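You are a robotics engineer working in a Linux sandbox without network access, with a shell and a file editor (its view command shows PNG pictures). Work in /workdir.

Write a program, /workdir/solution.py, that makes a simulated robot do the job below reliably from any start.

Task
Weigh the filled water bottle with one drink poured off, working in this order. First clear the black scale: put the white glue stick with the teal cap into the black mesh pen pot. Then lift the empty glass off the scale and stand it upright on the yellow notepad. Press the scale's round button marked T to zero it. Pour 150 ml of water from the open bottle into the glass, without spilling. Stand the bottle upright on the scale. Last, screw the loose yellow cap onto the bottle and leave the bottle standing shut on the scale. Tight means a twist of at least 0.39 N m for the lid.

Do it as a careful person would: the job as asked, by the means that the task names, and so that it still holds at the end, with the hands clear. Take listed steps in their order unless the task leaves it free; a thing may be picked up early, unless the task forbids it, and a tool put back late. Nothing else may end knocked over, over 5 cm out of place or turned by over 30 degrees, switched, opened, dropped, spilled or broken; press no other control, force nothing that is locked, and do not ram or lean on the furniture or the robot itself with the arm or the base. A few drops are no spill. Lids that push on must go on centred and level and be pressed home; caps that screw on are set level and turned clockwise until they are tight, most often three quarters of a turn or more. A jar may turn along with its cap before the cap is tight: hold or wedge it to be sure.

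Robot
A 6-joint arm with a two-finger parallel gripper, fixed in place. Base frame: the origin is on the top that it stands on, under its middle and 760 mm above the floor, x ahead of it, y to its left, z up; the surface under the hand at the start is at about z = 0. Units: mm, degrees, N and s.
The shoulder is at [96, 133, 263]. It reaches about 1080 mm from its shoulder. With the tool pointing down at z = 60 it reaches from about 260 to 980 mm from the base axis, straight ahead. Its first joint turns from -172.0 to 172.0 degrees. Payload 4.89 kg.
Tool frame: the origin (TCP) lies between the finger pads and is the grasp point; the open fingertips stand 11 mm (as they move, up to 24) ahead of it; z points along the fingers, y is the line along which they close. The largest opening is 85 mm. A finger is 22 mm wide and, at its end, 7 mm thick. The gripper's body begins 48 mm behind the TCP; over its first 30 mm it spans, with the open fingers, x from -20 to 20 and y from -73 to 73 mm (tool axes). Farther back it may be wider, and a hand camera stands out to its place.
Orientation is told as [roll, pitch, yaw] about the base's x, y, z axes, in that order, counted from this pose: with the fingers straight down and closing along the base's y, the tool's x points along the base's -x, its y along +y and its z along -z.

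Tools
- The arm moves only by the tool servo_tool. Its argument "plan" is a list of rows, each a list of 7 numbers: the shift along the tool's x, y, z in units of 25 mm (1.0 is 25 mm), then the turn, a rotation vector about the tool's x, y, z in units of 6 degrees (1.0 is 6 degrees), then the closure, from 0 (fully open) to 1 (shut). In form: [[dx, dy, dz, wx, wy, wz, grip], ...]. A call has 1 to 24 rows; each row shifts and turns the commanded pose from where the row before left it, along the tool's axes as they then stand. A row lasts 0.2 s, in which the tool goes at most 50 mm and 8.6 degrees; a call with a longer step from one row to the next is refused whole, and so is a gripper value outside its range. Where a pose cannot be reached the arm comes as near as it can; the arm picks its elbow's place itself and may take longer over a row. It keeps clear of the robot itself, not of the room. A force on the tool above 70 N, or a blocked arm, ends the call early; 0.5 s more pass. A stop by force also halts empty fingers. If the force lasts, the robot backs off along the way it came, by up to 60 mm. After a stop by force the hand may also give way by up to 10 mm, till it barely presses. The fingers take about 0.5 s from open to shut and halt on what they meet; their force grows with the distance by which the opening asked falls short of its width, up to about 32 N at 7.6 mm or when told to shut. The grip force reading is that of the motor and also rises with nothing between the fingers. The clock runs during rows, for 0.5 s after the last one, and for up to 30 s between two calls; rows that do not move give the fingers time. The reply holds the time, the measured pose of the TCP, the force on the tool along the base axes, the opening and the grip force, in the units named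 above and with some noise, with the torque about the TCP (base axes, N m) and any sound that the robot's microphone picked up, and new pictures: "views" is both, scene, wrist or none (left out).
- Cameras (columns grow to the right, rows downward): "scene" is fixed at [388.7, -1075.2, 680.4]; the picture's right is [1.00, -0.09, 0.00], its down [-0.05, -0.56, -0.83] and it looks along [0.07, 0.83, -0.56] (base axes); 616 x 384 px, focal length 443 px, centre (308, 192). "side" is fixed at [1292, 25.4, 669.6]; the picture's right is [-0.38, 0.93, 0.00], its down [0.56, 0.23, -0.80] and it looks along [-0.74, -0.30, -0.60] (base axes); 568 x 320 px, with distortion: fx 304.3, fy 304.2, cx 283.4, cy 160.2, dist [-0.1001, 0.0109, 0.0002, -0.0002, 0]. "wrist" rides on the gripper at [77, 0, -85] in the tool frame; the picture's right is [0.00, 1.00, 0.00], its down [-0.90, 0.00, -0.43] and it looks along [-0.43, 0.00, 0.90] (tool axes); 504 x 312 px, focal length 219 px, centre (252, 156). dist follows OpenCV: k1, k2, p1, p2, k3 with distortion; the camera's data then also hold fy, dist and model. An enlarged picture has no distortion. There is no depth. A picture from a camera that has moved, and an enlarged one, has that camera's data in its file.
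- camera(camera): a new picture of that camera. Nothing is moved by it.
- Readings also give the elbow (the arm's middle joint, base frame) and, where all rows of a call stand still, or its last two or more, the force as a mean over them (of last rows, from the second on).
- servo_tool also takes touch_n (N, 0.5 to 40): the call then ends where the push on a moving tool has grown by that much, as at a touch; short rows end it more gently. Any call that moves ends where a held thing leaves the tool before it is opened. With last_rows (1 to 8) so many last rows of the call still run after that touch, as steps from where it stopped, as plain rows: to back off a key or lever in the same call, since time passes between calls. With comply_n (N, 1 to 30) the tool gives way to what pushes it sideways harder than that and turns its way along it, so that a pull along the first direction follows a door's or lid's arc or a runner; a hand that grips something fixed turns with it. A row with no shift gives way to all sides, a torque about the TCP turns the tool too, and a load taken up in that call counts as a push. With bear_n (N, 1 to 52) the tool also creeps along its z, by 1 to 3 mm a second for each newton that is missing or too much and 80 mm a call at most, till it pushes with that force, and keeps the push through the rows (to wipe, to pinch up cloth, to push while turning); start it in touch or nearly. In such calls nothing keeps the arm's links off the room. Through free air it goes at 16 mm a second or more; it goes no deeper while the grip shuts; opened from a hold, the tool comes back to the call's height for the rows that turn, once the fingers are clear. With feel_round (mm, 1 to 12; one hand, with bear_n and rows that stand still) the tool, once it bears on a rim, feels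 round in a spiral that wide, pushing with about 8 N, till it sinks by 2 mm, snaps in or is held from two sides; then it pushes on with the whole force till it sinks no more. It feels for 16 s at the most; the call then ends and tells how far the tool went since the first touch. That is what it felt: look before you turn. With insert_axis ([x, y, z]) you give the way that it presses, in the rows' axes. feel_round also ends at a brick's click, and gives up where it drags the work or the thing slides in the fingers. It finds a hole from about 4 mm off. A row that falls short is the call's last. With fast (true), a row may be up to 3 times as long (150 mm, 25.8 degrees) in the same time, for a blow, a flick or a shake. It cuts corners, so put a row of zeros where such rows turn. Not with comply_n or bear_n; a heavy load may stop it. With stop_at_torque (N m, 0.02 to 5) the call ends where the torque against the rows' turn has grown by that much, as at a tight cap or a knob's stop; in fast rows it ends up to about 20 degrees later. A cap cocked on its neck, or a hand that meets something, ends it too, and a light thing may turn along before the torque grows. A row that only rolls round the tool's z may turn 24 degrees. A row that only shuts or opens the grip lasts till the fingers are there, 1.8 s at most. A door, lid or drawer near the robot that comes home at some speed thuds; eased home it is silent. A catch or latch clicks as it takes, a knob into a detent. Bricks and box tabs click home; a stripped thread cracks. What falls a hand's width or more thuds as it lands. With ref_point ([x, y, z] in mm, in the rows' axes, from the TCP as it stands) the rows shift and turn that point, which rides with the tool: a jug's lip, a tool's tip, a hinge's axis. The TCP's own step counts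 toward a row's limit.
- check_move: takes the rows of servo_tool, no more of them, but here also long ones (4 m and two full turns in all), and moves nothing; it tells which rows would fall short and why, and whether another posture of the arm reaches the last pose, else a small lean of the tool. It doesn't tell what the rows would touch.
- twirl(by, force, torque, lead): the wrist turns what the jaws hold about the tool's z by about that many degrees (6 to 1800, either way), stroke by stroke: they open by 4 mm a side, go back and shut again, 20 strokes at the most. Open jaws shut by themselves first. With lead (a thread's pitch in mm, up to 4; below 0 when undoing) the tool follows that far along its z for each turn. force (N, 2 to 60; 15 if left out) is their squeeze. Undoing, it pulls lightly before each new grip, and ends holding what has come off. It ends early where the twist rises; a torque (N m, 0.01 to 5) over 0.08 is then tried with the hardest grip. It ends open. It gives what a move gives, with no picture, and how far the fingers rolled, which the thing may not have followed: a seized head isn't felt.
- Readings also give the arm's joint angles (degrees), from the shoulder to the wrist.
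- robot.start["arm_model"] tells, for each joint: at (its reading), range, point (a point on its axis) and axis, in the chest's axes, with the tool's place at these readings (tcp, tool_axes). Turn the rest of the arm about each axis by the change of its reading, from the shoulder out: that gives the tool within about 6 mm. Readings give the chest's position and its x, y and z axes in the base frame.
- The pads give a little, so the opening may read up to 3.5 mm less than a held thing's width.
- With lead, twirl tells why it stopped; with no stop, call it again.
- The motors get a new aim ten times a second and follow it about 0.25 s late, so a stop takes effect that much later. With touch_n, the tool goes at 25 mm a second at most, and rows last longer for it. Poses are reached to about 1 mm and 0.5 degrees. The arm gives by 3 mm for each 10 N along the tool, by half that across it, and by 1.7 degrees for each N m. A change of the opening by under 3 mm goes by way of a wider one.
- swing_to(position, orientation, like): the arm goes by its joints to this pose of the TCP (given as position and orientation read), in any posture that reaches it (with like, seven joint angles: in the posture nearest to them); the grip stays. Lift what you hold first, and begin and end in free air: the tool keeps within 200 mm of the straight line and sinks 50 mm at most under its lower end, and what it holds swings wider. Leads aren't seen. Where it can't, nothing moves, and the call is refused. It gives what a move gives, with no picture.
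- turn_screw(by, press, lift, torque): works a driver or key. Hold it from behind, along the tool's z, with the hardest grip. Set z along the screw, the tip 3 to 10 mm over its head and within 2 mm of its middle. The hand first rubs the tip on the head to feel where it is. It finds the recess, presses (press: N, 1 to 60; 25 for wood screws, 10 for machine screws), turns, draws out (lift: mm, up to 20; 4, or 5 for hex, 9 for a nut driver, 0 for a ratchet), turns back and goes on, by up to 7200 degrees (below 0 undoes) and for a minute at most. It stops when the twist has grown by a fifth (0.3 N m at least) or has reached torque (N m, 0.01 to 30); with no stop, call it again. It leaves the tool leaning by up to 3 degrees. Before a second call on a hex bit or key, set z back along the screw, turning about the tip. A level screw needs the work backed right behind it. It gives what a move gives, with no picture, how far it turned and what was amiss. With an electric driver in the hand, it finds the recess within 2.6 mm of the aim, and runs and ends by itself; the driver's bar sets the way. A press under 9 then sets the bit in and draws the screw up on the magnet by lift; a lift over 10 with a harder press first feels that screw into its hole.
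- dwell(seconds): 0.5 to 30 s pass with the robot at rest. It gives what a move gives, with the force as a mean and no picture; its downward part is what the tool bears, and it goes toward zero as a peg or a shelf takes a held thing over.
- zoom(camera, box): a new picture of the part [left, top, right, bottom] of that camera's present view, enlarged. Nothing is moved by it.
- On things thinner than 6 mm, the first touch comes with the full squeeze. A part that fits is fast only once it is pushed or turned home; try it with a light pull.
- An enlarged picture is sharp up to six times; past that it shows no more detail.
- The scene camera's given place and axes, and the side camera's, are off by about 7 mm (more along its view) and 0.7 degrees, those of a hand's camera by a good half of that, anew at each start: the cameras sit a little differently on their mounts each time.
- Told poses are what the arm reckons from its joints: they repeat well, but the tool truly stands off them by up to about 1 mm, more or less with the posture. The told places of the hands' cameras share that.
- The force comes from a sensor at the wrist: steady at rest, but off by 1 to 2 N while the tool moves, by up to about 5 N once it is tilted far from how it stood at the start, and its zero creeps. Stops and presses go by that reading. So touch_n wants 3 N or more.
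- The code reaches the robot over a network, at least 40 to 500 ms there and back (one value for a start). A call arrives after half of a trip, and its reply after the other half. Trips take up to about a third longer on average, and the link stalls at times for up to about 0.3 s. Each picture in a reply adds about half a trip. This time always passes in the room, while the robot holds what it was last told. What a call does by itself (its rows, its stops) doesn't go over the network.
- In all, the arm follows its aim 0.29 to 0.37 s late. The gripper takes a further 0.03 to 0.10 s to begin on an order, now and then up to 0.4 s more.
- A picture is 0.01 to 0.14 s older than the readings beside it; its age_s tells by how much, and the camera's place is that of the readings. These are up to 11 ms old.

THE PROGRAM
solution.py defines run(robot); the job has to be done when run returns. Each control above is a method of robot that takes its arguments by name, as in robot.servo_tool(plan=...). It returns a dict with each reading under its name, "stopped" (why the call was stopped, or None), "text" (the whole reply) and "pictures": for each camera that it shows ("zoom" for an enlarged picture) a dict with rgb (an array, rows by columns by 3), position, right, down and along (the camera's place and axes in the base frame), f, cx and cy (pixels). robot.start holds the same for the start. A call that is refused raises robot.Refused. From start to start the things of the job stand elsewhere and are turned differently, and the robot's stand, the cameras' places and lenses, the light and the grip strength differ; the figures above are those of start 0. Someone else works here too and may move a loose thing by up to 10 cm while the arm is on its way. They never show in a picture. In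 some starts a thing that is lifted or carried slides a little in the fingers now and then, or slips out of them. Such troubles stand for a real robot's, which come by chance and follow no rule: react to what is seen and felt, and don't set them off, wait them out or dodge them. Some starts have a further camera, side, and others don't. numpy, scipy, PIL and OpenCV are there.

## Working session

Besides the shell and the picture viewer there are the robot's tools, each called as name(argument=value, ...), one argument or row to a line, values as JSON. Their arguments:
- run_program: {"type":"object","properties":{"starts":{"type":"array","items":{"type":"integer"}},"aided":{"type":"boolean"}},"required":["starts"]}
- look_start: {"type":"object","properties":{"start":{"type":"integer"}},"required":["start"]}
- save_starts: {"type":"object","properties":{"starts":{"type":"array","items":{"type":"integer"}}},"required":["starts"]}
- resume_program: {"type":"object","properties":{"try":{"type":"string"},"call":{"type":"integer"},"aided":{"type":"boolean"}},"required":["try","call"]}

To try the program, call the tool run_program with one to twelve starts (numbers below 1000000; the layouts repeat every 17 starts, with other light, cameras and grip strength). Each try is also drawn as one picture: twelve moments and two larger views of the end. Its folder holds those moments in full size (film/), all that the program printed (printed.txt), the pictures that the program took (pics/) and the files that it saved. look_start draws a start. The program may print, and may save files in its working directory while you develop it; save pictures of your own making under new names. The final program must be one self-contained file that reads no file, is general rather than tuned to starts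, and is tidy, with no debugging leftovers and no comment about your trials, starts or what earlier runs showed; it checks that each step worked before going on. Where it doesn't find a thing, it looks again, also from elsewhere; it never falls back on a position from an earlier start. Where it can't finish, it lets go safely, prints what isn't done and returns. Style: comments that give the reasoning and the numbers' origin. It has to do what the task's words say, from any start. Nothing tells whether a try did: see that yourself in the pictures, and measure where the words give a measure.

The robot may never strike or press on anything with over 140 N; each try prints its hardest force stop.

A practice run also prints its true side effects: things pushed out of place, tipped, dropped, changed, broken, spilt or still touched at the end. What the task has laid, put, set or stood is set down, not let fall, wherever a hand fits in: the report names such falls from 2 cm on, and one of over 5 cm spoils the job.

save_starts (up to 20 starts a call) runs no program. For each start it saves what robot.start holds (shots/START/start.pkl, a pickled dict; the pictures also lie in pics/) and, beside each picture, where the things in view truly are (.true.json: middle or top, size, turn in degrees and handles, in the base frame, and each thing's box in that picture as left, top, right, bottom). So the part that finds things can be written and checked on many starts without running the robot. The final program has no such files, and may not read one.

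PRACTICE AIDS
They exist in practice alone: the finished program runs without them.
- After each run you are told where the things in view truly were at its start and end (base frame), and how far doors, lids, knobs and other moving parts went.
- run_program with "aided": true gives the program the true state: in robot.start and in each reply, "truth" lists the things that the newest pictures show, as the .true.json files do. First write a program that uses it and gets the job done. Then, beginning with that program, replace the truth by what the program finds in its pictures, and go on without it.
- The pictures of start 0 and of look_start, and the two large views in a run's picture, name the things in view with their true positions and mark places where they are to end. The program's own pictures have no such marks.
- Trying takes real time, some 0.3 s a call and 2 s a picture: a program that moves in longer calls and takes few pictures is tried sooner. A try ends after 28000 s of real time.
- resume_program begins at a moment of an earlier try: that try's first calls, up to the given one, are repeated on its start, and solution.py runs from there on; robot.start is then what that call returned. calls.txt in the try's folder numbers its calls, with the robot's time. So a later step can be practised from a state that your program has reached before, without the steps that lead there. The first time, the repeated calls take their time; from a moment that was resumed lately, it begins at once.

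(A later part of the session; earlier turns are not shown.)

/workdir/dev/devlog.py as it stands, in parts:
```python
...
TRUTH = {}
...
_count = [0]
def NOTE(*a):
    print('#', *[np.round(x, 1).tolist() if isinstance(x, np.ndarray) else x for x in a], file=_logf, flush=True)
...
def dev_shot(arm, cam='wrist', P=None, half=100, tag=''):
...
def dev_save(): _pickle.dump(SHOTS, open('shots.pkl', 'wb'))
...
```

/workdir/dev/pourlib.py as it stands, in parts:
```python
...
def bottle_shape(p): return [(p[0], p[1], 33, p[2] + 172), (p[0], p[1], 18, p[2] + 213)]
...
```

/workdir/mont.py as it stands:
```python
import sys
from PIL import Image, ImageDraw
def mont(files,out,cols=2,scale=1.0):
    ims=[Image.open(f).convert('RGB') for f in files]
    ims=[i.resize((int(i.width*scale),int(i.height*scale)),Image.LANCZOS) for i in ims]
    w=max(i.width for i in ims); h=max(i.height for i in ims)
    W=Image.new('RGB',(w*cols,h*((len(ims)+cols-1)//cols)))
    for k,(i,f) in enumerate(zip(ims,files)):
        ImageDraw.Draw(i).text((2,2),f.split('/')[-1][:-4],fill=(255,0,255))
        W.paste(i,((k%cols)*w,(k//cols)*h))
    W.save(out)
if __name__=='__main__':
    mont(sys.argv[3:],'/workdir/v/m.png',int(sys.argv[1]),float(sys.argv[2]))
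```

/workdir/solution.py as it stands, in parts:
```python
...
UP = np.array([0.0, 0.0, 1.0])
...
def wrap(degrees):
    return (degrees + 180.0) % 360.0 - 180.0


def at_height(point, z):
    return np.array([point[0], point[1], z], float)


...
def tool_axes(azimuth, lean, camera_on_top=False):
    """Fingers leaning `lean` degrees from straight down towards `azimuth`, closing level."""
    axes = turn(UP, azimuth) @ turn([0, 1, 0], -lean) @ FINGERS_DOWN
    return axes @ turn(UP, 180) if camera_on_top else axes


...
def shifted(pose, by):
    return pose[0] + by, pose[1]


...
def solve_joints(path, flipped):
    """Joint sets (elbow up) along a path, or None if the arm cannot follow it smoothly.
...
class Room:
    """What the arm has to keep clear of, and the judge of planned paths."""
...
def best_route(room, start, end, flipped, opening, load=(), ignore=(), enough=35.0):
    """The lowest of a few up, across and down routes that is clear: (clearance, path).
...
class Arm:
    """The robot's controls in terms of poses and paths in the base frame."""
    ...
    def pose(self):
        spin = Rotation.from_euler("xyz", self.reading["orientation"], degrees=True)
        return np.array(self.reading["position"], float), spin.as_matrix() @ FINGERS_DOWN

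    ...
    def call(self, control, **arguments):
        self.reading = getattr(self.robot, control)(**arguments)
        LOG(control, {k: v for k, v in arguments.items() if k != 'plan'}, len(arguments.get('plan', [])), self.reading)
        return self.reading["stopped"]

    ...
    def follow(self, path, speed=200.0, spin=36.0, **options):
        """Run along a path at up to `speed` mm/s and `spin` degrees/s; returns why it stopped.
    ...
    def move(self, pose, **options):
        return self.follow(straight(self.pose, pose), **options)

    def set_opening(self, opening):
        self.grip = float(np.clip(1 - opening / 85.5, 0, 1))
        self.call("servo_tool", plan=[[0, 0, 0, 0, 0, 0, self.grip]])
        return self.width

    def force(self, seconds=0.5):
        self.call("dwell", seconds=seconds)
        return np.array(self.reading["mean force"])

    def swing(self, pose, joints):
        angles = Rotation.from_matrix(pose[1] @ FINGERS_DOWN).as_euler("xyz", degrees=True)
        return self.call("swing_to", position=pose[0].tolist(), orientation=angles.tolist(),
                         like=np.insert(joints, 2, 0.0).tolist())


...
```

```bash
cd /workdir/runs/006_start7; sed -e "s/'size': \[[^]]*\], //g" -e "s/'name': //g" log.txt | cut -c1-200 | grep -v " sv  [78] p"; python3 /workdir/mont.py 4 0.75 s0[2-9]*.png s1*.png
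```

```text
79 138.6 swing_to   p 344.2,-278.6,350.1 o 0.3,70.1,100.3 F 0.5,-0.4,0 M -0.01,0.02,-0.03 w 85.2 0.0
# route 91.39921507441923 [-44.8, -15.0, 127.4, -1.5, -122.8, 13.4]
80 140.7 sv  5 p 344.7,-278.8,275.5 o 0.3,70.1,100.2 F 0.9,-0.6,-0.1 M 0,0.02,-0.02 w 85.2 0.1
82 143.5 sv  6 p 344.5,-279,175.7 o -0.9,69.9,98.9 F 0.2,0.4,0 M -0.06,0,0.03 w 85.2 0.1
85 146.8 sv  5 p 347.7,-298.3,125.9 o 0.6,70,100.7 F 0.3,-0.3,0.4 M 0.04,0.03,0.03 w 85.2 0.1
87 150.4 sv  10 p 360.2,-367.6,99.2 o -0.8,69.9,99.4 F 0.2,0.9,0 M -0.07,0.01,0 w 85.2 0.1
88 153.2 dw   p 360.2,-367.6,99.3 o -0.7,69.9,99.4 F 0.31,0.48,-0.06 M -0.04,0.02,0.02 w 85.2 0.1
89 155.4 sv  1 p 360.7,-367.7,99.7 o -0.1,69.7,99.9 F 0.02,1.53,0.58 M -0.01,0.11,-0.1 w 58.8 33.5
90 158.2 dw   p 360.7,-367.8,99.7 o -0.2,69.8,99.9 F -0.02,1.56,0.04 M -0.04,0.1,-0.11 w 58.8 34.2
91 160.5 sv  6 p 359.5,-368.1,130 o -0.4,69.8,99.7 F 0.4,0,-4.6 M -0.09,0.02,-0.01 w 58.8 33.5
92 163.3 dw   p 359.5,-368.2,130 o -0.4,69.8,99.7 F 0.46,0.02,-4.95 M -0.13,0.01,0.01 w 58.8 33.8
# {'water bottle', 'centre': [360.0, -369.0, 137.0], 'yaw': 142.0, 'tilt': 0, 'foot_top_z': [30.0, 244.0]}
# route 56.96700804275078 [-55.9, 19.5, 136.3, 43.9, -112.4, 8.9]
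94 168.2 sv  16 p 650,-347.2,132.4 o 1.2,70.3,141.1 F 0,-0.3,-4.7 M -0.06,-0.07,0.09 w 58.8 34.2
95 171.1 dw   p 649.9,-347.3,132.5 o 1.3,70.3,141.1 F -0.09,-0.68,-5.13 M -0.08,-0.14,0.15 w 58.8 34.2
96 174.8 sv touch_n=3 16 p 649.4,-347,117.5 o -0.5,70,139.4 F 0.5,-0.9,-4.2 M -0.12,-0.13,0.13 w 58.8 33.4 | stopped in row 14: the force on the tool changed by as much as was asked; the commanded pos
97 176.2 dw   p 649.5,-347.1,117.7 o -0.6,70,139.4 F 0.35,-0.63,-4.89 M -0.06,-0.08,0.12 w 58.8 33.9
98 177.6 sv  1 p 649.5,-347.1,117.7 o -0.6,70,139.4 F 0.45,-0.81,-1.49 M -0.05,-0.09,0.13 w 85.2 0.1
99 179.4 dw   p 649.5,-347.1,117.7 o -0.6,70,139.4 F 0.43,-1.13,-0.65 M -0.04,-0.09,0.17 w 85.2 0.0
# {'water bottle', 'centre': [650.0, -347.0, 125.0], 'yaw': -178.0, 'tilt': 0, 'foot_top_z': [18.0, 231.0]}
101 182.1 sv  1 p 649.3,-346.9,118 o -0.3,70.3,139.6 F 0.07,-0.76,1.56 M -0.11,-0.1,0.07 w 58.8 33.7
102 184.4 sv  6 p 650.5,-347.3,147.4 o 0.3,69.5,140.5 F 1,-0.4,-5.1 M -0.09,-0.06,0 w 58.8 33.8
103 187.2 dw   p 650.8,-347.4,147.5 o 0.1,69.6,140.3 F 0.65,-0.23,-5.11 M -0.07,-0.06,0.06 w 58.8 33.6
# route 11.000000000000085 [-42.7, 31.8, 107.8, 29.1, -87.3, -1.1]
104 190.9 sv  13 p 825.4,-209.7,145.1 o -0.5,70.1,149.6 F -0.1,-1.3,-4.7 M -0.01,-0.11,0.22 w 58.8 34.1
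105 194.7 dw   p 825.4,-209.9,145.3 o -0.6,70.1,149.5 F 0.16,-0.93,-4.55 M -0.01,-0.08,0.15 w 58.8 33.4
# {'water bottle', 'centre': [827.0, -211.0, 152.0], 'yaw': -167.0, 'tilt': 0, 'foot_top_z': [45.0, 259.0]} {'tumbler', 'centre': [870.0, -133.0, 54.0], 'yaw': 83.0, 'tilt': 0, 'foot_top_z': [8.0, 100
107 199.1 sv  14 p 817.3,-224.7,147 o 60.2,53.5,-155.4 F 0.4,0.2,-4.6 M -0.01,-0.07,0 w 58.8 33.9
108 202.9 sv  14 p 810.3,-235.8,120.4 o 79.8,26.1,-142.2 F 0.3,-0.3,-4.6 M 0.02,-0.1,0.07 w 58.8 33.5
109 206.8 dw   p 810.3,-235.8,120.4 o 79.8,26.2,-142.2 F 0.13,-0.75,-4.55 M 0.03,-0.11,0.09 w 58.8 33.9
112 213.7 dw   p 810.6,-236.3,117.6 o 80.2,24.4,-142.1 F 0.42,-0.29,-4.65 M 0,-0.09,0.03 w 58.8 34.1
# 64 [0.29, 0.46, -0.1] {'water bottle', 'centre': [815.0, -232.0, 120.0], 'yaw': 172.0, 'tilt': 64, 'foot_top_z': [33.0, 208.0]}
114 220.0 dw   p 809.3,-237.1,114.9 o 81.6,22.5,-141.9 F 0.56,-0.18,-4.8 M 0.01,-0.08,0.08 w 58.8 33.7
# 66 [0.43, 0.57, -0.25] {'water bottle', 'centre': [814.0, -233.0, 118.0], 'yaw': 170.0, 'tilt': 66, 'foot_top_z': [33.0, 202.0]}
116 226.3 dw   p 809.1,-238.5,112.4 o 82.2,20.5,-141.3 F 0.59,-0.57,-4.32 M 0.01,-0.1,0.1 w 58.8 34.0
# 68 [0.46, 0.18, 0.23] {'water bottle', 'centre': [814.0, -235.0, 115.0], 'yaw': 169.0, 'tilt': 68, 'foot_top_z': [33.0, 196.0]}
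118 232.6 dw   p 809.6,-239,109.2 o 82.6,18.9,-141.1 F 0.12,-0.53,-4.24 M 0.09,-0.06,0.1 w 58.8 34.2
# 70 [-0.01, 0.22, 0.31] {'water bottle', 'centre': [814.0, -235.0, 111.0], 'yaw': 168.0, 'tilt': 70, 'foot_top_z': [32.0, 190.0]}
121 239.5 dw   p 807.5,-239.6,110.9 o 83.7,16.9,-141.2 F 0.04,0.06,-5.2 M -0.08,-0.16,0.02 w 58.8 34.0
# 72 [-0.09, 0.81, -0.65] {'water bottle', 'centre': [812.0, -235.0, 113.0], 'yaw': 166.0, 'tilt': 72, 'foot_top_z': [37.0, 189.0]}
123 245.7 dw   p 808.2,-240.4,113.1 o 84.4,14.9,-140.5 F -0.13,-0.23,-4.56 M 0.01,-0.12,0.09 w 58.8 34.1
# 74 [-0.26, 0.52, -0.01] {'water bottle', 'centre': [813.0, -236.0, 115.0], 'yaw': 164.0, 'tilt': 74, 'foot_top_z': [42.0, 188.0]}
126 252.7 dw   p 807.4,-241.1,115.1 o 85.5,13.1,-140.8 F 0.4,0,-4.52 M -0.03,-0.1,0.07 w 58.8 33.5
# 76 [0.27, 0.75, 0.03] {'water bottle', 'centre': [812.0, -237.0, 117.0], 'yaw': 162.0, 'tilt': 76, 'foot_top_z': [47.0, 186.0]}
128 259.1 dw   p 807.3,-241.5,117.8 o 85.7,11.3,-140.3 F 0.36,-0.23,-5.07 M -0.03,-0.11,0.13 w 58.8 34.2
# 78 [0.23, 0.52, -0.52] {'water bottle', 'centre': [812.0, -237.0, 119.0], 'yaw': 161.0, 'tilt': 78, 'foot_top_z': [53.0, 185.0]}
131 266.0 dw   p 807.2,-241.7,120.2 o 86.6,9.6,-140.1 F 0.24,0.08,-4.85 M -0.04,-0.14,0.03 w 58.8 33.7
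# 80 [0.11, 0.83, -0.3] {'water bottle', 'centre': [812.0, -237.0, 121.0], 'yaw': 159.0, 'tilt': 80, 'foot_top_z': [58.0, 184.0]}
133 272.2 dw   p 807.1,-242.5,122.3 o 87,7.4,-140.5 F 0.1,-0.71,-3.9 M 0.02,-0.06,0.07 w 58.8 33.6
# 82 [-0.03, 0.04, 0.65] {'water bottle', 'centre': [812.0, -238.0, 123.0], 'yaw': 157.0, 'tilt': 82, 'foot_top_z': [64.0, 183.0]}
136 279.1 dw   p 807,-241.5,125.1 o 88.2,5.7,-139.9 F -0.18,-0.28,-3.47 M 0,-0.07,0.13 w 58.8 33.6
# 84 [-0.31, 0.47, 1.08] {'water bottle', 'centre': [812.0, -237.0, 126.0], 'yaw': 155.0, 'tilt': 84, 'foot_top_z': [70.0, 182.0]}
138 285.4 dw   p 807.4,-242.4,127.7 o 88.7,3.6,-139.9 F 0.42,-0.25,-3.46 M -0.07,-0.12,0.08 w 58.8 32.8
# 86 [0.29, 0.5, 1.09] {'water bottle', 'centre': [812.0, -238.0, 128.0], 'yaw': 153.0, 'tilt': 86, 'foot_top_z': [76.0, 180.0]}
140 291.7 dw   p 807.3,-241.4,130.5 o 89,1.9,-140.3 F -0.1,-0.25,-3.39 M -0.15,-0.14,0.09 w 58.8 32.3
# 88 [-0.23, 0.5, 1.16] {'water bottle', 'centre': [812.0, -237.0, 131.0], 'yaw': 151.0, 'tilt': 88, 'foot_top_z': [82.0, 180.0]}
# {'tumbler', 'centre': [870.0, -133.0, 54.0], 'yaw': 83.0, 'tilt': 0, 'foot_top_z': [8.0, 100.0]}
142 295.7 sv  12 p 811.3,-235.8,120.1 o 79.7,26.3,-142.5 F -0.7,-0.4,-3 M -0.03,-0.14,0.17 w 58.8 33.4
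143 299.6 dw   p 811.2,-235.9,120 o 79.7,26.3,-142.5 F -0.54,-0.33,-2.98 M -0.06,-0.17,0.15 w 58.8 33.4
144 303.5 sv  14 p 816.4,-224.6,147.2 o 60.8,53.7,-154.9 F 0.4,-0.3,-2.4 M 0.02,-0.05,0.05 w 58.8 32.9
145 307.3 sv  14 p 826,-209.4,144.9 o 0.1,70,150 F 0.1,0.1,-2.1 M -0.02,0.01,0.04 w 58.8 33.1
146 311.2 dw   p 826,-209.4,144.9 o 0.2,70,150.1 F -0.04,-0.27,-2.36 M -0.02,-0.02,0.1 w 58.8 33.6
# route 10.257514088108238 [-22.9, 43.6, 85.8, 19.3, -96.7, 2.4]
148 315.4 sv  13 p 650.5,-348.3,133.6 o -0.2,70,140.1 F 0.1,0.1,-2.8 M -0.07,-0.06,0.07 w 58.8 33.3
149 318.3 dw   p 650.4,-348.3,133.5 o -0.2,70,140.1 F 0.29,0.2,-2.77 M -0.08,-0.06,0.03 w 58.8 32.8
150 321.9 sv touch_n=3 16 p 650.1,-347,118 o -0.1,70.1,140.2 F 0.3,-0.3,-0.2 M -0.09,-0.06,0.05 w 58.8 32.9 | stopped in row 14: the force on the tool changed by as much as was asked; the commanded po
151 323.3 dw   p 650.1,-347,118 o -0.1,70.1,140.2 F 0.38,-0.02,-0.27 M -0.1,-0.05,-0.04 w 58.8 32.5
152 324.8 sv  1 p 650.2,-346.9,118 o -0.1,70.1,139.7 F 0.13,-0.11,-0.26 M 0.02,0,0.1 w 85.2 0.0
153 326.6 dw   p 650.2,-346.9,118 o -0.1,70.1,139.7 F 0.2,-0.14,-0.13 M -0.01,-0.02,0.07 w 85.2 0.2
# {'water bottle', 'centre': [651.0, -348.0, 125.0], 'yaw': -177.0, 'tilt': 0, 'foot_top_z': [18.0, 231.0]}
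155 329.2 sv  5 p 596.4,-302.1,143.8 o -0.2,70.1,140.2 F 0.2,-0.3,-0.4 M -0.06,-0.06,0.06 w 85.2 0.0
156 332.1 sv  9 p 597.1,-302.3,349.9 o -0.2,70,140.2 F 0,-0.4,-1.1 M -0.1,-0.12,0.1 w 85.2 0.1
```

View /workdir/v/m.png

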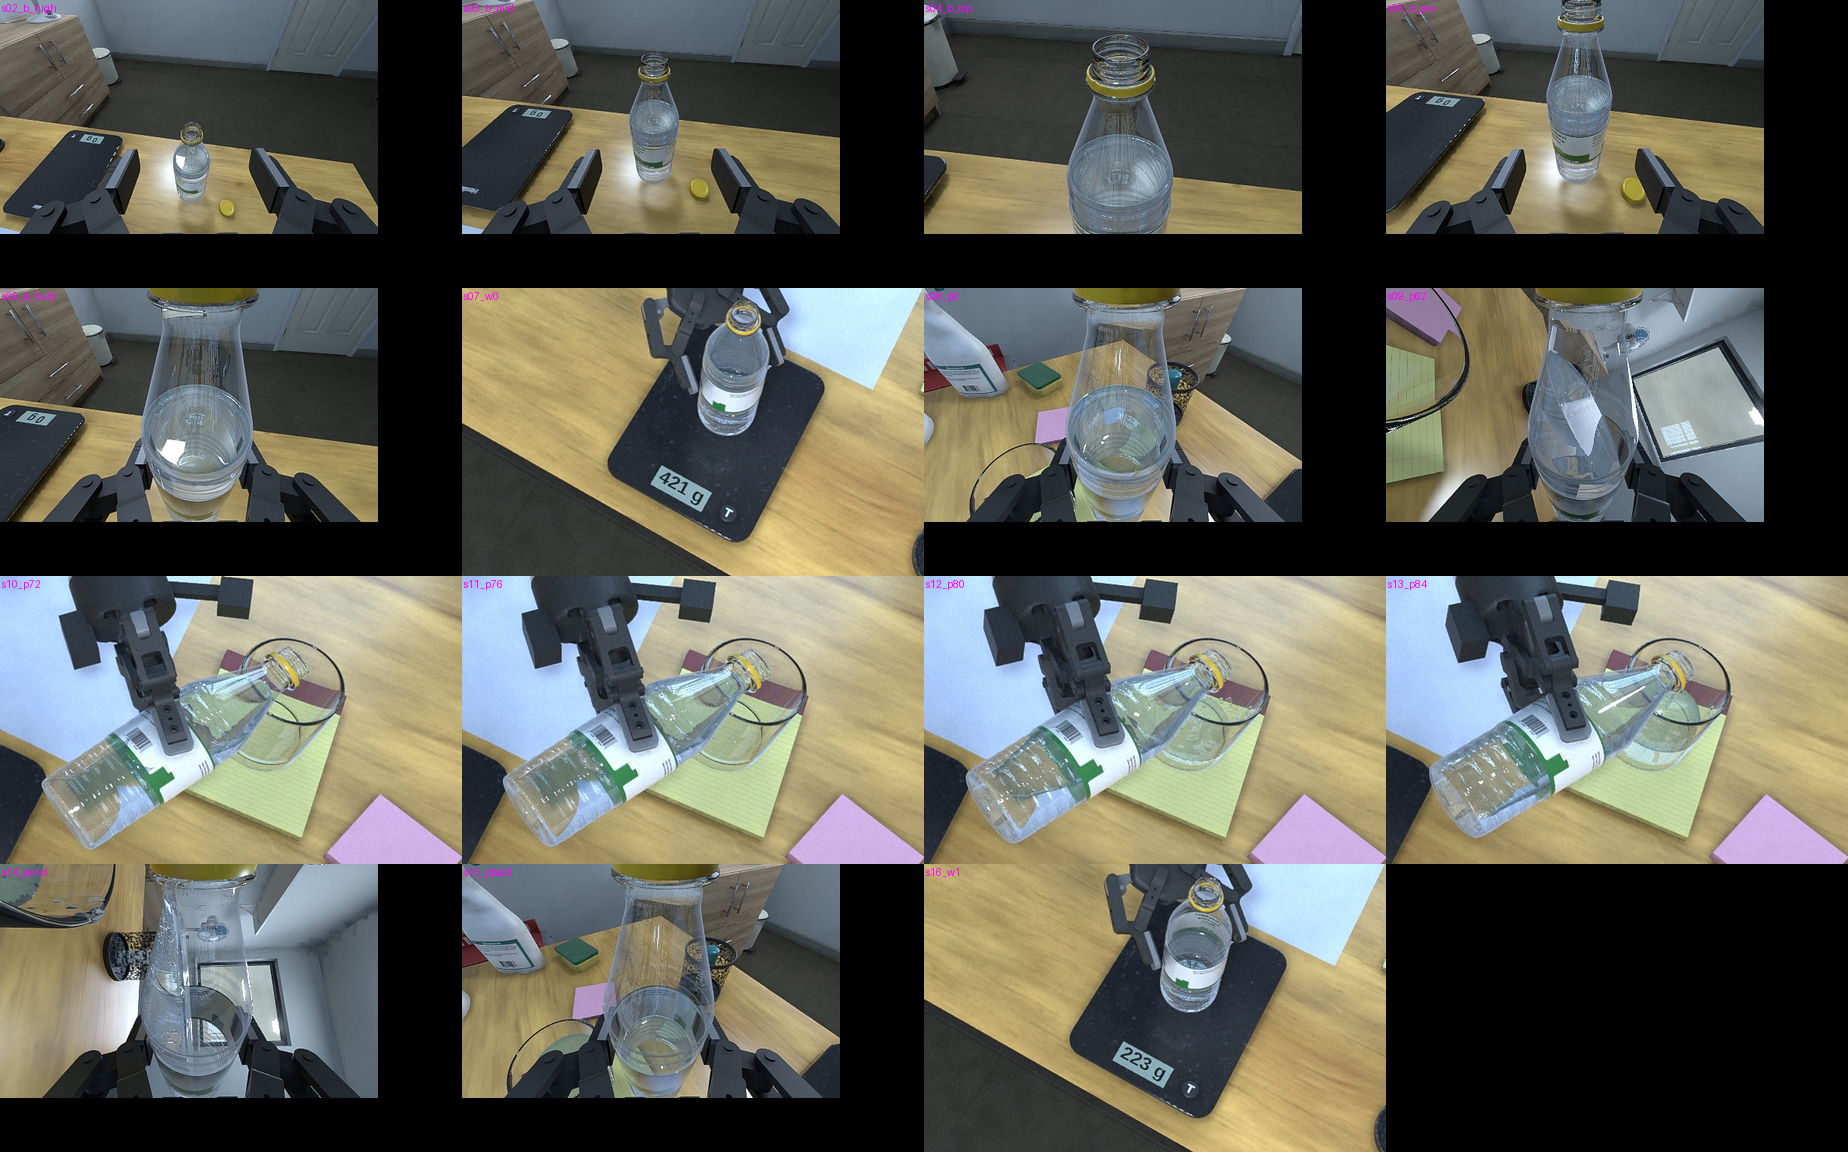

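```bash
cd /workdir/dev; cat > e5.py <<'E'
def go(arm, room, pose, flipped, load=(), ignore=(), **k):
    if flipped != arm.flipped:
        high = (at_height(pose[0], 380), pose[1])
        arm.swing(high, solve_joints(high, flipped)[0])
    gap, path = best_route(room, arm.pose, pose, flipped, arm.width, load, ignore)
    NOTE('route', gap, arm.joints)
    assert gap > 0
    return arm.follow(path, **k)
def tr(*names): NOTE(*[(n, TRUTH[n]['centre'], TRUTH[n]['yaw'], TRUTH[n]['tilt']) for n in names if n in TRUTH])
def run(robot):
    arm = Arm(robot); room = Room(); _count[0] = 156
    arm.start_pics = {'scene': dev_shot(arm, 'scene', tag='sc')}
    b = np.array([650.5, -347.5, 18]); cap = np.array([280., -340, 0])
    room.things = dict(bottle=bottle_shape(b))
    R = tool_axes(-60, 0)
    go(arm, room, (cap + 150 * UP, R), False); arm.set_opening(50); dev_shot(arm, tag='cap_above')
    arm.move((cap + 45 * UP, R)); dev_shot(arm, tag='cap_near')
    arm.move((cap + 25.5 * UP, R), speed=15, touch_n=4); arm.set_opening(0); arm.force()
    arm.move((cap + 120 * UP, R)); dev_shot(arm, tag='cap_held'); tr('lid')
    R = tool_axes(100, 0)
    go(arm, room, (b + 300 * UP, R), False); dev_shot(arm, tag='over_neck'); tr('lid', 'water bottle')
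    arm.move((b + 250 * UP, R), speed=60); arm.move((b + 250 * UP, R), speed=60); dev_shot(arm, tag='near_neck'); tr('lid', 'water bottle'); arm.force(1)
    arm.move((b + 222 * UP, R), speed=8, touch_n=4); arm.force(1)
    dev_shot(arm, 'scene', b + 213 * UP, 45, 'touch'); tr('lid', 'water bottle')
    for i in range(10):
        arm.call('servo_tool', plan=[[0, 0, 0, 0, 0, 1, 1]] * 5, bear_n=10, stop_at_torque=0.5)
        dev_shot(arm, 'wrist', tag='t%d' % i) if i % 3 == 0 else dev_shot(arm, 'scene', b + 213 * UP, 45, 't%d' % i)
        tr('lid', 'water bottle')
    dev_save()
E
cat src/10*.py src/2*.py src/30*.py devlog.py pourlib.py e5.py > ../solution.py
```

```text
(no output)
```

resume_program(
  try="006_start7",
  call=156,
  aided=true,
)

```text
start 7: the program ran to its end; ended at 403 s after 42 calls; force stops 0; side effects: water bottle/cap is still touched; picture: runs/007_start7/film.png
truly, at the start (base frame, mm): glue stick middle [683.0, -389.0, 67.0], turned -39.0 degrees; empty pen pot middle [924.0, -375.0, 49.0], turned -179.0 degrees; tumbler middle [610.0, -379.0, 64.0], turned 84.0 degrees; small notepad middle [875.0, -135.0, 4.0], turned 3.0 degrees; kitchen scale tare button middle [705.0, -451.0, 19.0], slid to -0.0 (shut 0.0, open 2.0); water bottle middle [360.0, -368.0, 107.0], turned 141.0 degrees; kitchen scale pan top [650.0, -347.0, 18.0], turned 0.0 degrees
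truly, at the end (base frame, mm): glue stick middle [923.0, -376.0, 53.0], turned -39.0 degrees; empty pen pot middle [924.0, -375.0, 49.0], turned -180.0 degrees; tumbler middle [870.0, -133.0, 54.0], turned 83.0 degrees; small notepad middle [875.0, -135.0, 4.0], turned 3.0 degrees; kitchen scale tare button middle [705.0, -451.0, 19.0], slid to -0.0 (shut 0.0, open 2.0); water bottle middle [651.0, -348.0, 125.0], turned 127.0 degrees; kitchen scale pan top [650.0, -347.0, 18.0], turned 0.0 degrees; lid middle [651.0, -348.0, 228.0], turned -140.0 degrees; kitchen scale middle [650.0, -365.0, 9.0], turned 0.0 degrees; well done stamp middle [460.0, -190.0, 35.0], turned 14.0 degrees; blank sheet middle [675.0, -85.0, 0.0], its own corners [[570.0, -233.0, 0.0], [780.0, -234.0, 0.0], [780.0, 63.0, 0.0], [570.0, 63.0, 0.0]], 100% lying open; thank you stamp middle [465.0, -120.0, 35.0], turned -27.0 degrees; lid of the green ink pad middle [350.0, -165.0, 10.0], turned -3.0 degrees; green ink pad middle [348.0, -165.0, 6.0], turned -3.0 degrees
truly, parts that move: kitchen scale tare button slides from 0 (shut) to 2 (open) mm: -0 at the start, -0 to -0 on the way, -0 at the end; spray bottle trigger turns from 0 (shut) to 20 (open) degrees: -0 at the start, -0 to -0 on the way, -0 at the end
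```

```bash
cd /workdir/runs/007_start7; cut -c1-250 log.txt ; python3 /workdir/mont.py 4 0.75 s0[2-9]*.png s1[0267]*.png
```

```text
158 337.3 swing_to   p 280.1,-340.6,380.3 o 0.3,0.2,-59.8 F -0.2,0.9,0.2 M -0.12,-0.02,0.01 w 85.2 0.0
# route 75.43410906738637 [-76.6, -14.3, 111.9, 97.4, 89.7, -16.7]
159 340.3 sv  9 p 279.5,-340.5,149.4 o -0.2,-0.1,-60.3 F -0.6,0.7,0.6 M -0.12,-0.07,0.01 w 85.2 0.0
160 341.7 sv  1 p 279.5,-340.6,149.4 o -0.2,-0.1,-60.4 F -0.56,0.96,0.28 M -0.13,-0.03,0.02 w 50.4 0.1
162 344.5 sv  6 p 280.4,-340.1,45 o -0.1,0,-59.9 F -0.6,0.8,0.9 M -0.12,-0.07,0.01 w 50.4 0.0
164 348.2 sv touch_n=4 10 p 280,-340.2,25.7 o -0.1,0,-59.9 F -0.3,1.4,0.5 M -0.2,-0.05,0.03 w 50.4 0.1
165 350.3 sv  1 p 280,-340.2,25.7 o -0.2,0,-59.9 F -0.54,1.55,0.45 M -0.25,-0.11,0.02 w 31.6 34.4
166 351.7 dw   p 280,-340.2,25.7 o -0.2,0,-59.9 F -0.61,1.5,0.38 M -0.2,-0.1,0.02 w 31.6 35.0
167 354.0 sv  6 p 279.8,-340,119.9 o 0.3,-0.2,-59.9 F -1,0.4,-0.2 M -0.07,-0.13,-0.01 w 31.6 34.7
# ('lid', [280.0, -340.0, 101.0], 0.0, 1)
# route 38.377084672298054 [-76.7, 7.8, 137.5, 145.4, 89.6, -16.8]
169 358.6 sv  15 p 457.2,-404.8,209 o 0,-0.1,19.9 F -0.6,1.4,0.3 M -0.21,-0.07,-0.02 w 31.6 34.7
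170 362.6 sv  15 p 651.1,-347.3,317.2 o 0.1,0,99.9 F -1.2,1,0.7 M -0.14,-0.18,0.01 w 31.6 34.9
# ('lid', [651.0, -348.0, 298.0], 160.0, 0) ('water bottle', [650.0, -348.0, 125.0], -177.0, 0)
172 365.9 sv  8 p 650.8,-347,268.1 o 0,0,99.9 F -0.8,1,1.3 M -0.13,-0.12,0.02 w 31.6 35.1
173 367.7 sv  4 p 650,-347.4,268.3 o 0,0,100.4 F -0.9,0.9,0.4 M -0.12,-0.15,0 w 31.6 34.4
# ('lid', [650.0, -348.0, 249.0], 160.0, 0) ('water bottle', [650.0, -348.0, 125.0], -177.0, 0)
175 370.1 dw   p 650,-347.4,268.3 o 0,0,100.4 F -0.68,0.62,0.39 M -0.05,-0.11,0 w 31.6 34.3
176 374.1 sv touch_n=4 21 p 649.5,-347.3,250.2 o 0.1,0,99.9 F -0.6,0.7,1.3 M -0.09,-0.01,0.01 w 31.6 34.8 | stopped in row 16: the force on the tool changed by as much as was asked; the commanded pose now lies on the row's line, as far along as the t
177 376.0 dw   p 649.5,-347.3,250.2 o 0.1,0,99.9 F -1.05,0.72,0.82 M -0.08,-0.12,0.01 w 31.6 34.6
# ('lid', [650.0, -348.0, 231.0], 160.0, 0) ('water bottle', [649.0, -348.0, 125.0], -177.0, 0)
179 378.6 sv bear_n=10 stop_at_torque=0.5 5 p 650.3,-347.7,249.9 o 0,-0.1,70.1 F -1.6,1.6,8.9 M -0.02,0.02,0.03 w 31.6 34.5
# ('lid', [650.0, -348.0, 231.0], 130.0, 0) ('water bottle', [650.0, -348.0, 125.0], 180.0, 0)
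181 381.2 sv bear_n=10 stop_at_torque=0.5 5 p 650.9,-347.7,249.6 o 0.1,0,40.1 F -2,2.3,10.7 M -0.09,0.04,0.04 w 31.6 35.2
# ('lid', [651.0, -348.0, 230.0], 100.0, 0) ('water bottle', [650.0, -348.0, 125.0], 179.0, 0)
183 383.8 sv bear_n=10 stop_at_torque=0.5 5 p 650.7,-347.4,249.2 o -0.1,0,10.2 F -1.6,1.8,10.7 M -0.02,0.02,0.04 w 31.6 34.6
# ('lid', [650.0, -348.0, 230.0], 70.0, 0) ('water bottle', [650.0, -348.0, 125.0], 179.0, 0)
185 386.4 sv bear_n=10 stop_at_torque=0.5 5 p 650.8,-348,248.8 o -0.1,0,-19.8 F -1.2,1.7,8.9 M -0.05,0.04,0.03 w 31.6 34.9
# ('lid', [651.0, -348.0, 230.0], 40.0, 0) ('water bottle', [650.0, -348.0, 125.0], 178.0, 0)
187 388.9 sv bear_n=10 stop_at_torque=0.5 5 p 650.8,-348,248.5 o -0.2,-0.1,-49.7 F -1.6,1.7,8.6 M -0.06,0.02,0.03 w 31.6 34.7
# ('lid', [651.0, -348.0, 229.0], 10.0, 0) ('water bottle', [650.0, -348.0, 125.0], 178.0, 0)
189 391.6 sv bear_n=10 stop_at_torque=0.5 5 p 650.6,-348,248 o 0,-0.1,-79.9 F -2,1.7,10.9 M -0.13,0.17,0.03 w 31.6 34.5
# ('lid', [651.0, -348.0, 229.0], -20.0, 0) ('water bottle', [650.0, -348.0, 125.0], 178.0, 0)
191 394.2 sv bear_n=10 stop_at_torque=0.5 5 p 650.6,-347.9,247.7 o -0.2,-0.1,-110 F -1.7,1.7,8.6 M -0.05,0,0.03 w 31.6 34.4
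# ('lid', [651.0, -348.0, 229.0], -50.0, 0) ('water bottle', [651.0, -348.0, 125.0], 177.0, 0)
193 396.8 sv bear_n=10 stop_at_torque=0.5 5 p 650.7,-348.2,247.4 o -0.2,-0.1,-139.9 F -1.6,2.1,10.2 M -0.03,0.09,0.04 w 31.6 34.6
# ('lid', [651.0, -348.0, 228.0], -80.0, 0) ('water bottle', [651.0, -348.0, 125.0], 177.0, 0)
195 399.4 sv bear_n=10 stop_at_torque=0.5 5 p 650.4,-348.3,247.3 o -0.1,-0.1,-169.8 F -1.1,1.3,9.9 M -0.04,-0.02,0.09 w 31.6 34.9
# ('lid', [651.0, -348.0, 228.0], -110.0, 0) ('water bottle', [651.0, -348.0, 125.0], 157.0, 0)
197 402.1 sv bear_n=10 stop_at_torque=0.5 5 p 650.9,-348,247.3 o -0.1,0,160.1 F -0.6,1.4,9.7 M -0.09,0.06,0.1 w 31.6 34.7
# ('lid', [651.0, -348.0, 228.0], -140.0, 0) ('water bottle', [651.0, -348.0, 125.0], 127.0, 0)
```

View /workdir/v/m.png

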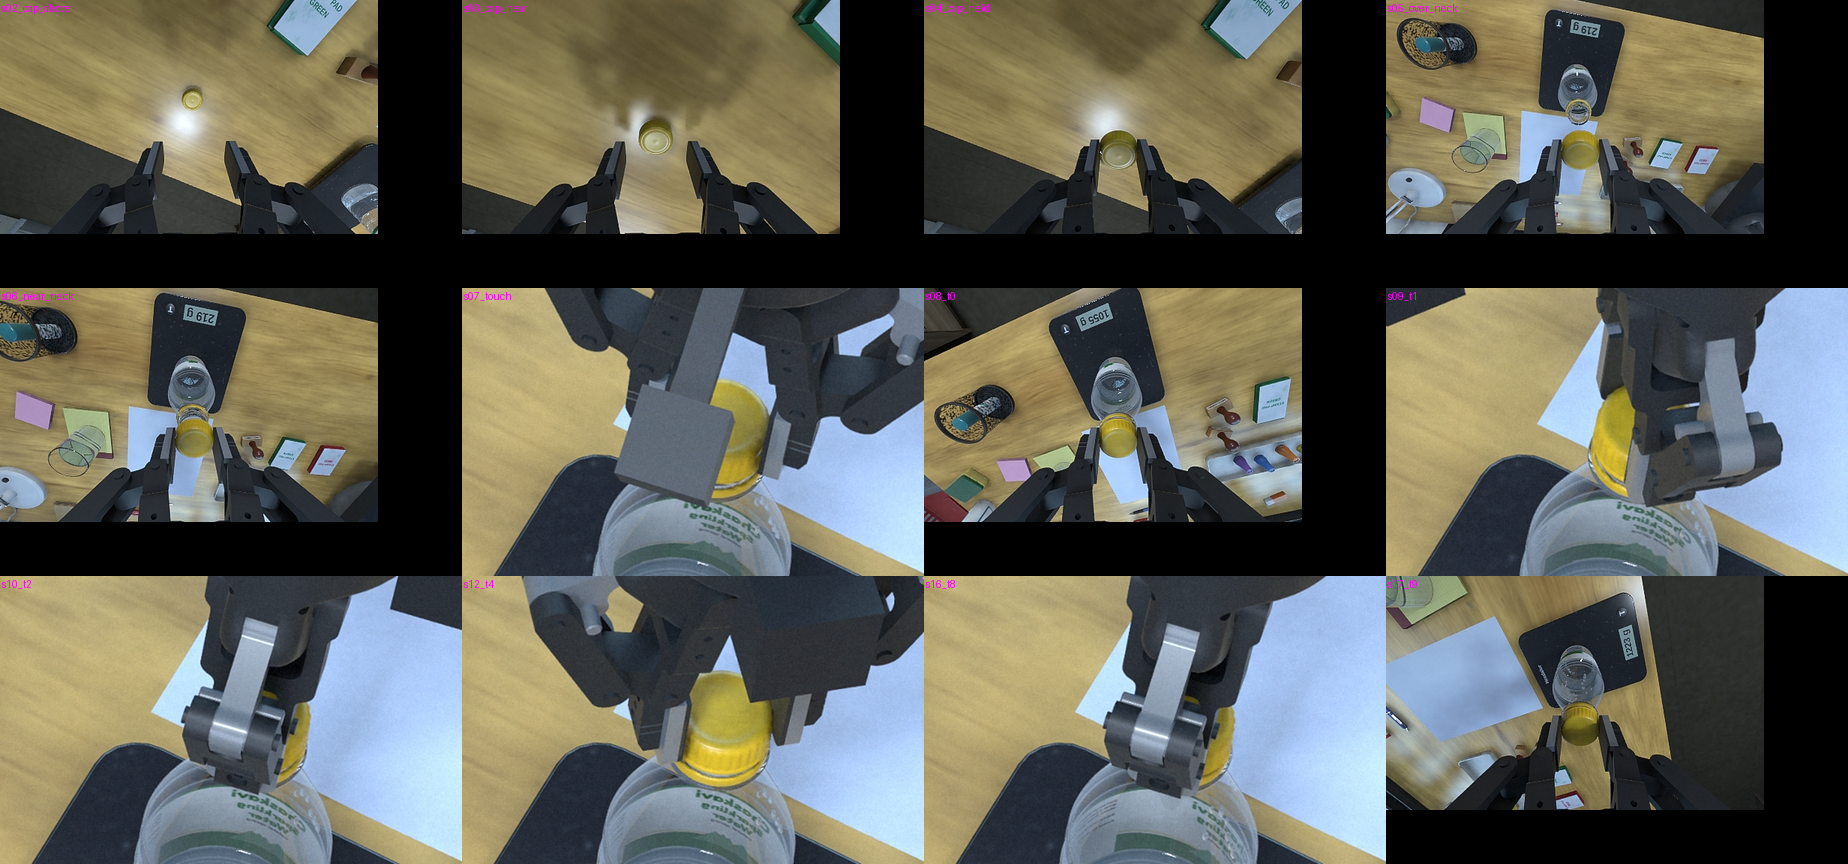

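```bash
cd /workdir/dev; cat > e6.py <<'E'
def tr(*names): NOTE(*[(n, TRUTH[n]['centre'], TRUTH[n]['yaw'], TRUTH[n]['tilt']) for n in names if n in TRUTH], 'rel', wrap(TRUTH['water bottle']['yaw'] - TRUTH['lid']['yaw']))
def run(robot):
    arm = Arm(robot); room = Room(); _count[0] = 194
    arm.start_pics = {'scene': dev_shot(arm, 'scene', tag='sc')}
    b = np.array([650.5, -347.5, 18])
    arm.call('servo_tool', plan=[[0, 0, -0.12, 0, 0, 0, 1]]); arm.set_opening(44)
    arm.call('servo_tool', plan=[[0, 0, 0, 0, 0, -3, arm.grip]] * 14); arm.force(1)
    arm.move((at_height(b, 247.5), arm.pose[1]), speed=10); arm.set_opening(0); arm.force(1)
    dev_shot(arm, 'wrist', tag='regrip'); tr('lid', 'water bottle')
    for f in (20, 30, 40, 52):
        arm.call('servo_tool', plan=[[0, 0, 0, 0, 0, 0, 1]] * 8, bear_n=f)
        for i in range(2):
            arm.call('servo_tool', plan=[[0, 0, 0, 0, 0, 0.5, 1]] * 8, bear_n=f)
            arm.force(0.5)
            tr('lid', 'water bottle')
        dev_shot(arm, 'wrist', tag='t%d' % f)
    dev_shot(arm, 'scene', b + 213 * UP, 45, 'end')
    arm.call('servo_tool', plan=[[0, 0, -0.1, 0, 0, 0, 1]] * 6); arm.force(1); arm.set_opening(50); arm.force(1);  tr('lid', 'water bottle')
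    arm.move(shifted(arm.pose, 60 * UP)); dev_shot(arm, 'scene', b + 213 * UP, 45, 'end'); tr('lid', 'water bottle')
    dev_save()
E
cat src/10*.py src/2*.py src/30*.py devlog.py pourlib.py e6.py > ../solution.py
```

```text
(no output)
```

resume_program(
  try="007_start7",
  call=194,
  aided=true,
)

```text
start 7: the program ran to its end; ended at 469 s after 40 calls; force stops 0; side effects: none; picture: runs/008_start7/film.png
truly, at the start (base frame, mm): glue stick middle [683.0, -389.0, 67.0], turned -39.0 degrees; empty pen pot middle [924.0, -375.0, 49.0], turned -179.0 degrees; tumbler middle [610.0, -379.0, 64.0], turned 84.0 degrees; small notepad middle [875.0, -135.0, 4.0], turned 3.0 degrees; kitchen scale tare button middle [705.0, -451.0, 19.0], slid to -0.0 (shut 0.0, open 2.0); water bottle middle [360.0, -368.0, 107.0], turned 141.0 degrees; kitchen scale pan top [650.0, -347.0, 18.0], turned 0.0 degrees
truly, at the end (base frame, mm): glue stick middle [923.0, -376.0, 53.0], turned -39.0 degrees; empty pen pot middle [924.0, -375.0, 49.0], turned -180.0 degrees; tumbler middle [870.0, -133.0, 54.0], turned 83.0 degrees; small notepad middle [875.0, -135.0, 4.0], turned 3.0 degrees; kitchen scale tare button middle [705.0, -451.0, 19.0], slid to -0.0 (shut 0.0, open 2.0); water bottle middle [652.0, -351.0, 125.0], turned 26.0 degrees; lid middle [652.0, -351.0, 228.0], turned 112.0 degrees; kitchen scale middle [650.0, -365.0, 9.0], turned 0.0 degrees; well done stamp middle [460.0, -190.0, 35.0], turned 14.0 degrees; blank sheet middle [675.0, -85.0, 0.0], its own corners [[570.0, -233.0, 0.0], [780.0, -234.0, 0.0], [780.0, 63.0, 0.0], [570.0, 63.0, 0.0]], 100% lying open; thank you stamp middle [465.0, -120.0, 35.0],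 turned -27.0 degrees; lid of the green ink pad middle [350.0, -165.0, 10.0], turned -3.0 degrees; green ink pad middle [348.0, -165.0, 6.0], turned -3.0 degrees
truly, parts that move: kitchen scale tare button slides from 0 (shut) to 2 (open) mm: -0 at the start, -0 to -0 on the way, -0 at the end
```

```bash
cd /workdir/runs/008_start7; cut -c1-200 log.txt ; python3 /workdir/mont.py 4 0.75 s0[2-9]*.png
```

```text
196 399.1 sv  1 p 650.6,-347.7,247.4 o 0.1,-0.1,-139.8 F -0.5,1.1,2.7 M -0.18,-0.05,0.01 w 31.6 34.3
197 400.5 sv  1 p 650.6,-347.4,246.1 o 0.1,-0.1,-139.8 F -0.55,1.23,0.83 M -0.25,-0.11,0.03 w 44.4 0.1
198 404.3 sv  14 p 650.6,-347.4,245.9 o 0,-0.2,112 F -0.9,1.1,0.5 M -0.17,-0.15,-0.01 w 44.4 0.1
199 406.2 dw   p 650.5,-347.4,245.9 o 0,-0.2,112 F -1.17,0.88,0.34 M -0.13,-0.23,-0.01 w 44.4 0.1
200 408.1 sv  4 p 650.5,-347.4,247.4 o 0,-0.2,112 F -0.9,1.2,-0.1 M -0.2,-0.13,-0.01 w 44.4 0.0
201 409.5 sv  1 p 650.6,-347.4,247.5 o 0,-0.2,112 F -0.58,1.17,0.41 M -0.16,-0.12,0.01 w 31.6 34.9
202 411.4 dw   p 650.6,-347.4,247.5 o 0,-0.2,112 F -0.5,1,0.68 M -0.12,-0.11,0.01 w 31.6 34.9
# ('lid', [651.0, -348.0, 228.0], -80.0, 0) ('water bottle', [651.0, -348.0, 125.0], 176.0, 0) rel -104.0
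204 414.5 sv bear_n=20 8 p 650.9,-348.4,247.6 o -0.1,-0.1,112 F -1.53,2.78,17.13 M -0.09,0.07,0 w 31.6 35.1
205 417.2 sv bear_n=20 8 p 651,-349.3,247.4 o -0.1,0.3,88.2 F -1,-0.2,20 M -0.2,0.1,0.15 w 31.6 34.9
206 418.5 dw   p 651,-349.3,247.4 o -0.1,0.3,88 F -0.87,-0.04,20.2 M -0.15,0.11,0.06 w 31.6 34.8
# ('lid', [651.0, -350.0, 228.0], -104.0, 0) ('water bottle', [651.0, -350.0, 124.0], 165.0, 0) rel -91.0
207 421.4 sv bear_n=20 8 p 651.2,-348.8,247.4 o -0.2,0.2,64.2 F -0.2,1.2,20.7 M -0.08,0.13,0.18 w 31.6 34.9
208 422.8 dw   p 651.4,-348.8,247.4 o -0.1,0.2,64 F -0.88,0.9,20.9 M -0.09,0.03,0.08 w 31.6 34.0
# ('lid', [651.0, -350.0, 228.0], -128.0, 0) ('water bottle', [651.0, -350.0, 124.0], 141.0, 0) rel -91.0
210 425.9 sv bear_n=30 8 p 651.1,-348.9,247.3 o -0.3,0.2,63.9 F -0.63,1.5,28.66 M -0.05,0.06,0.01 w 31.6 34.9
211 428.6 sv bear_n=30 8 p 651.2,-349.5,247.1 o -0.7,0.2,40.3 F -0.8,0.7,29.9 M -0.12,0.01,0.24 w 31.6 34.5
212 430.1 dw   p 651.8,-349.5,247.1 o -0.7,0.2,40 F -2.03,0.98,30.17 M -0.12,0.01,0.1 w 31.6 34.5
# ('lid', [651.0, -350.0, 228.0], -152.0, 0) ('water bottle', [651.0, -351.0, 124.0], 120.0, 0) rel -88.0
213 432.7 sv bear_n=30 8 p 651.6,-349.5,247.1 o -0.7,-0.2,16.4 F -0.7,2.2,32 M -0.08,0.08,0.25 w 31.6 34.4
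214 434.1 dw   p 651.6,-349.6,247.1 o -0.7,-0.2,16.1 F -0.84,2.08,31.88 M -0.02,0.05,0.11 w 31.6 34.9
# ('lid', [651.0, -350.0, 228.0], -176.0, 0) ('water bottle', [651.0, -350.0, 124.0], 97.0, 0) rel -87.0
216 437.3 sv bear_n=40 8 p 651.9,-349.9,246.6 o -0.7,-0.5,16 F -1.57,2.1,38.5 M -0.1,-0.04,0.01 w 31.6 34.7
217 439.9 sv bear_n=40 8 p 652,-349.8,238.5 o -0.5,-0.7,-7.3 F -0.7,1.1,37.9 M -0.06,-0.03,0.27 w 31.2 34.8
218 441.3 dw   p 652,-349.9,238.5 o -0.5,-0.7,-7.6 F -0.49,1.35,37.71 M -0.07,-0.08,0.12 w 31.2 34.8
# ('lid', [651.0, -350.0, 228.0], 172.0, 0) ('water bottle', [651.0, -350.0, 124.0], 86.0, 0) rel -86.0
219 444.0 sv bear_n=40 8 p 652.5,-350.5,235.9 o 0.1,-0.9,-31.5 F -0.5,1.2,37.9 M -0.12,0.02,0.3 w 31.2 34.3
220 445.4 dw   p 652.5,-350.6,235.9 o 0.1,-0.9,-31.8 F -0.69,1.39,38.11 M -0.15,0,0.12 w 31.2 35.0
# ('lid', [652.0, -350.0, 228.0], 152.0, 0) ('water bottle', [652.0, -350.0, 124.0], 67.0, 0) rel -85.0
222 448.5 sv bear_n=52 8 p 652.5,-350.3,218.9 o 0,-1,-31.9 F -0.57,1.05,41.26 M -0.08,-0.01,0.03 w 30.8 34.5
223 451.2 sv bear_n=52 8 p 653.5,-350.3,213 o 0.5,-1.1,-55.3 F -0.1,2.3,50.8 M -0.09,0.06,0.34 w 30.8 34.8
224 452.5 dw   p 653.4,-350.5,213 o 0.5,-1.1,-55.7 F 0.26,2.19,50.57 M -0.08,0.05,0.11 w 30.8 34.9
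# ('lid', [653.0, -350.0, 225.0], 136.0, 0) ('water bottle', [653.0, -350.0, 122.0], 50.0, 0) rel -86.0
225 455.2 sv bear_n=52 8 p 653.8,-351.3,212.5 o 0.7,-1.4,-79.3 F -0.4,-0.6,51.8 M -0.28,-0.06,0.34 w 30.8 34.9
226 456.6 dw   p 654,-351.5,212.5 o 0.8,-1.3,-79.8 F -0.24,0.33,52.35 M -0.25,0.11,0.11 w 30.8 35.1
# ('lid', [654.0, -351.0, 225.0], 112.0, 0) ('water bottle', [653.0, -351.0, 122.0], 27.0, 1) rel -85.0
229 459.9 sv  6 p 652.3,-350.5,215.5 o 0.6,-1.1,-80 F 0.7,-3,27 M -0.44,-0.03,0.03 w 31.2 34.9
230 461.7 dw   p 652.2,-350.4,215.6 o 0.5,-1,-80 F 0.85,-3.02,27.54 M -0.38,0.03,0.01 w 31.2 35.1
231 464.1 sv  1 p 652,-350.5,215.7 o 0.3,-1,-80 F -0.36,1.05,0.53 M -0.21,0,-0.01 w 50.0 0.1
232 465.9 dw   p 652,-350.5,215.7 o 0.3,-1,-80 F -0.19,1.13,0.37 M -0.14,-0.02,-0.01 w 50.0 0.0
# ('lid', [652.0, -351.0, 228.0], 112.0, 0) ('water bottle', [652.0, -351.0, 125.0], 26.0, 0) rel -86.0
233 468.0 sv  5 p 650.8,-348.5,261 o -0.1,0,-80 F -0.8,0.7,0.3 M -0.13,-0.12,-0.01 w 50.0 0.1
# ('lid', [652.0, -351.0, 228.0], 112.0, 0) ('water bottle', [652.0, -351.0, 125.0], 26.0, 0) rel -86.0
```

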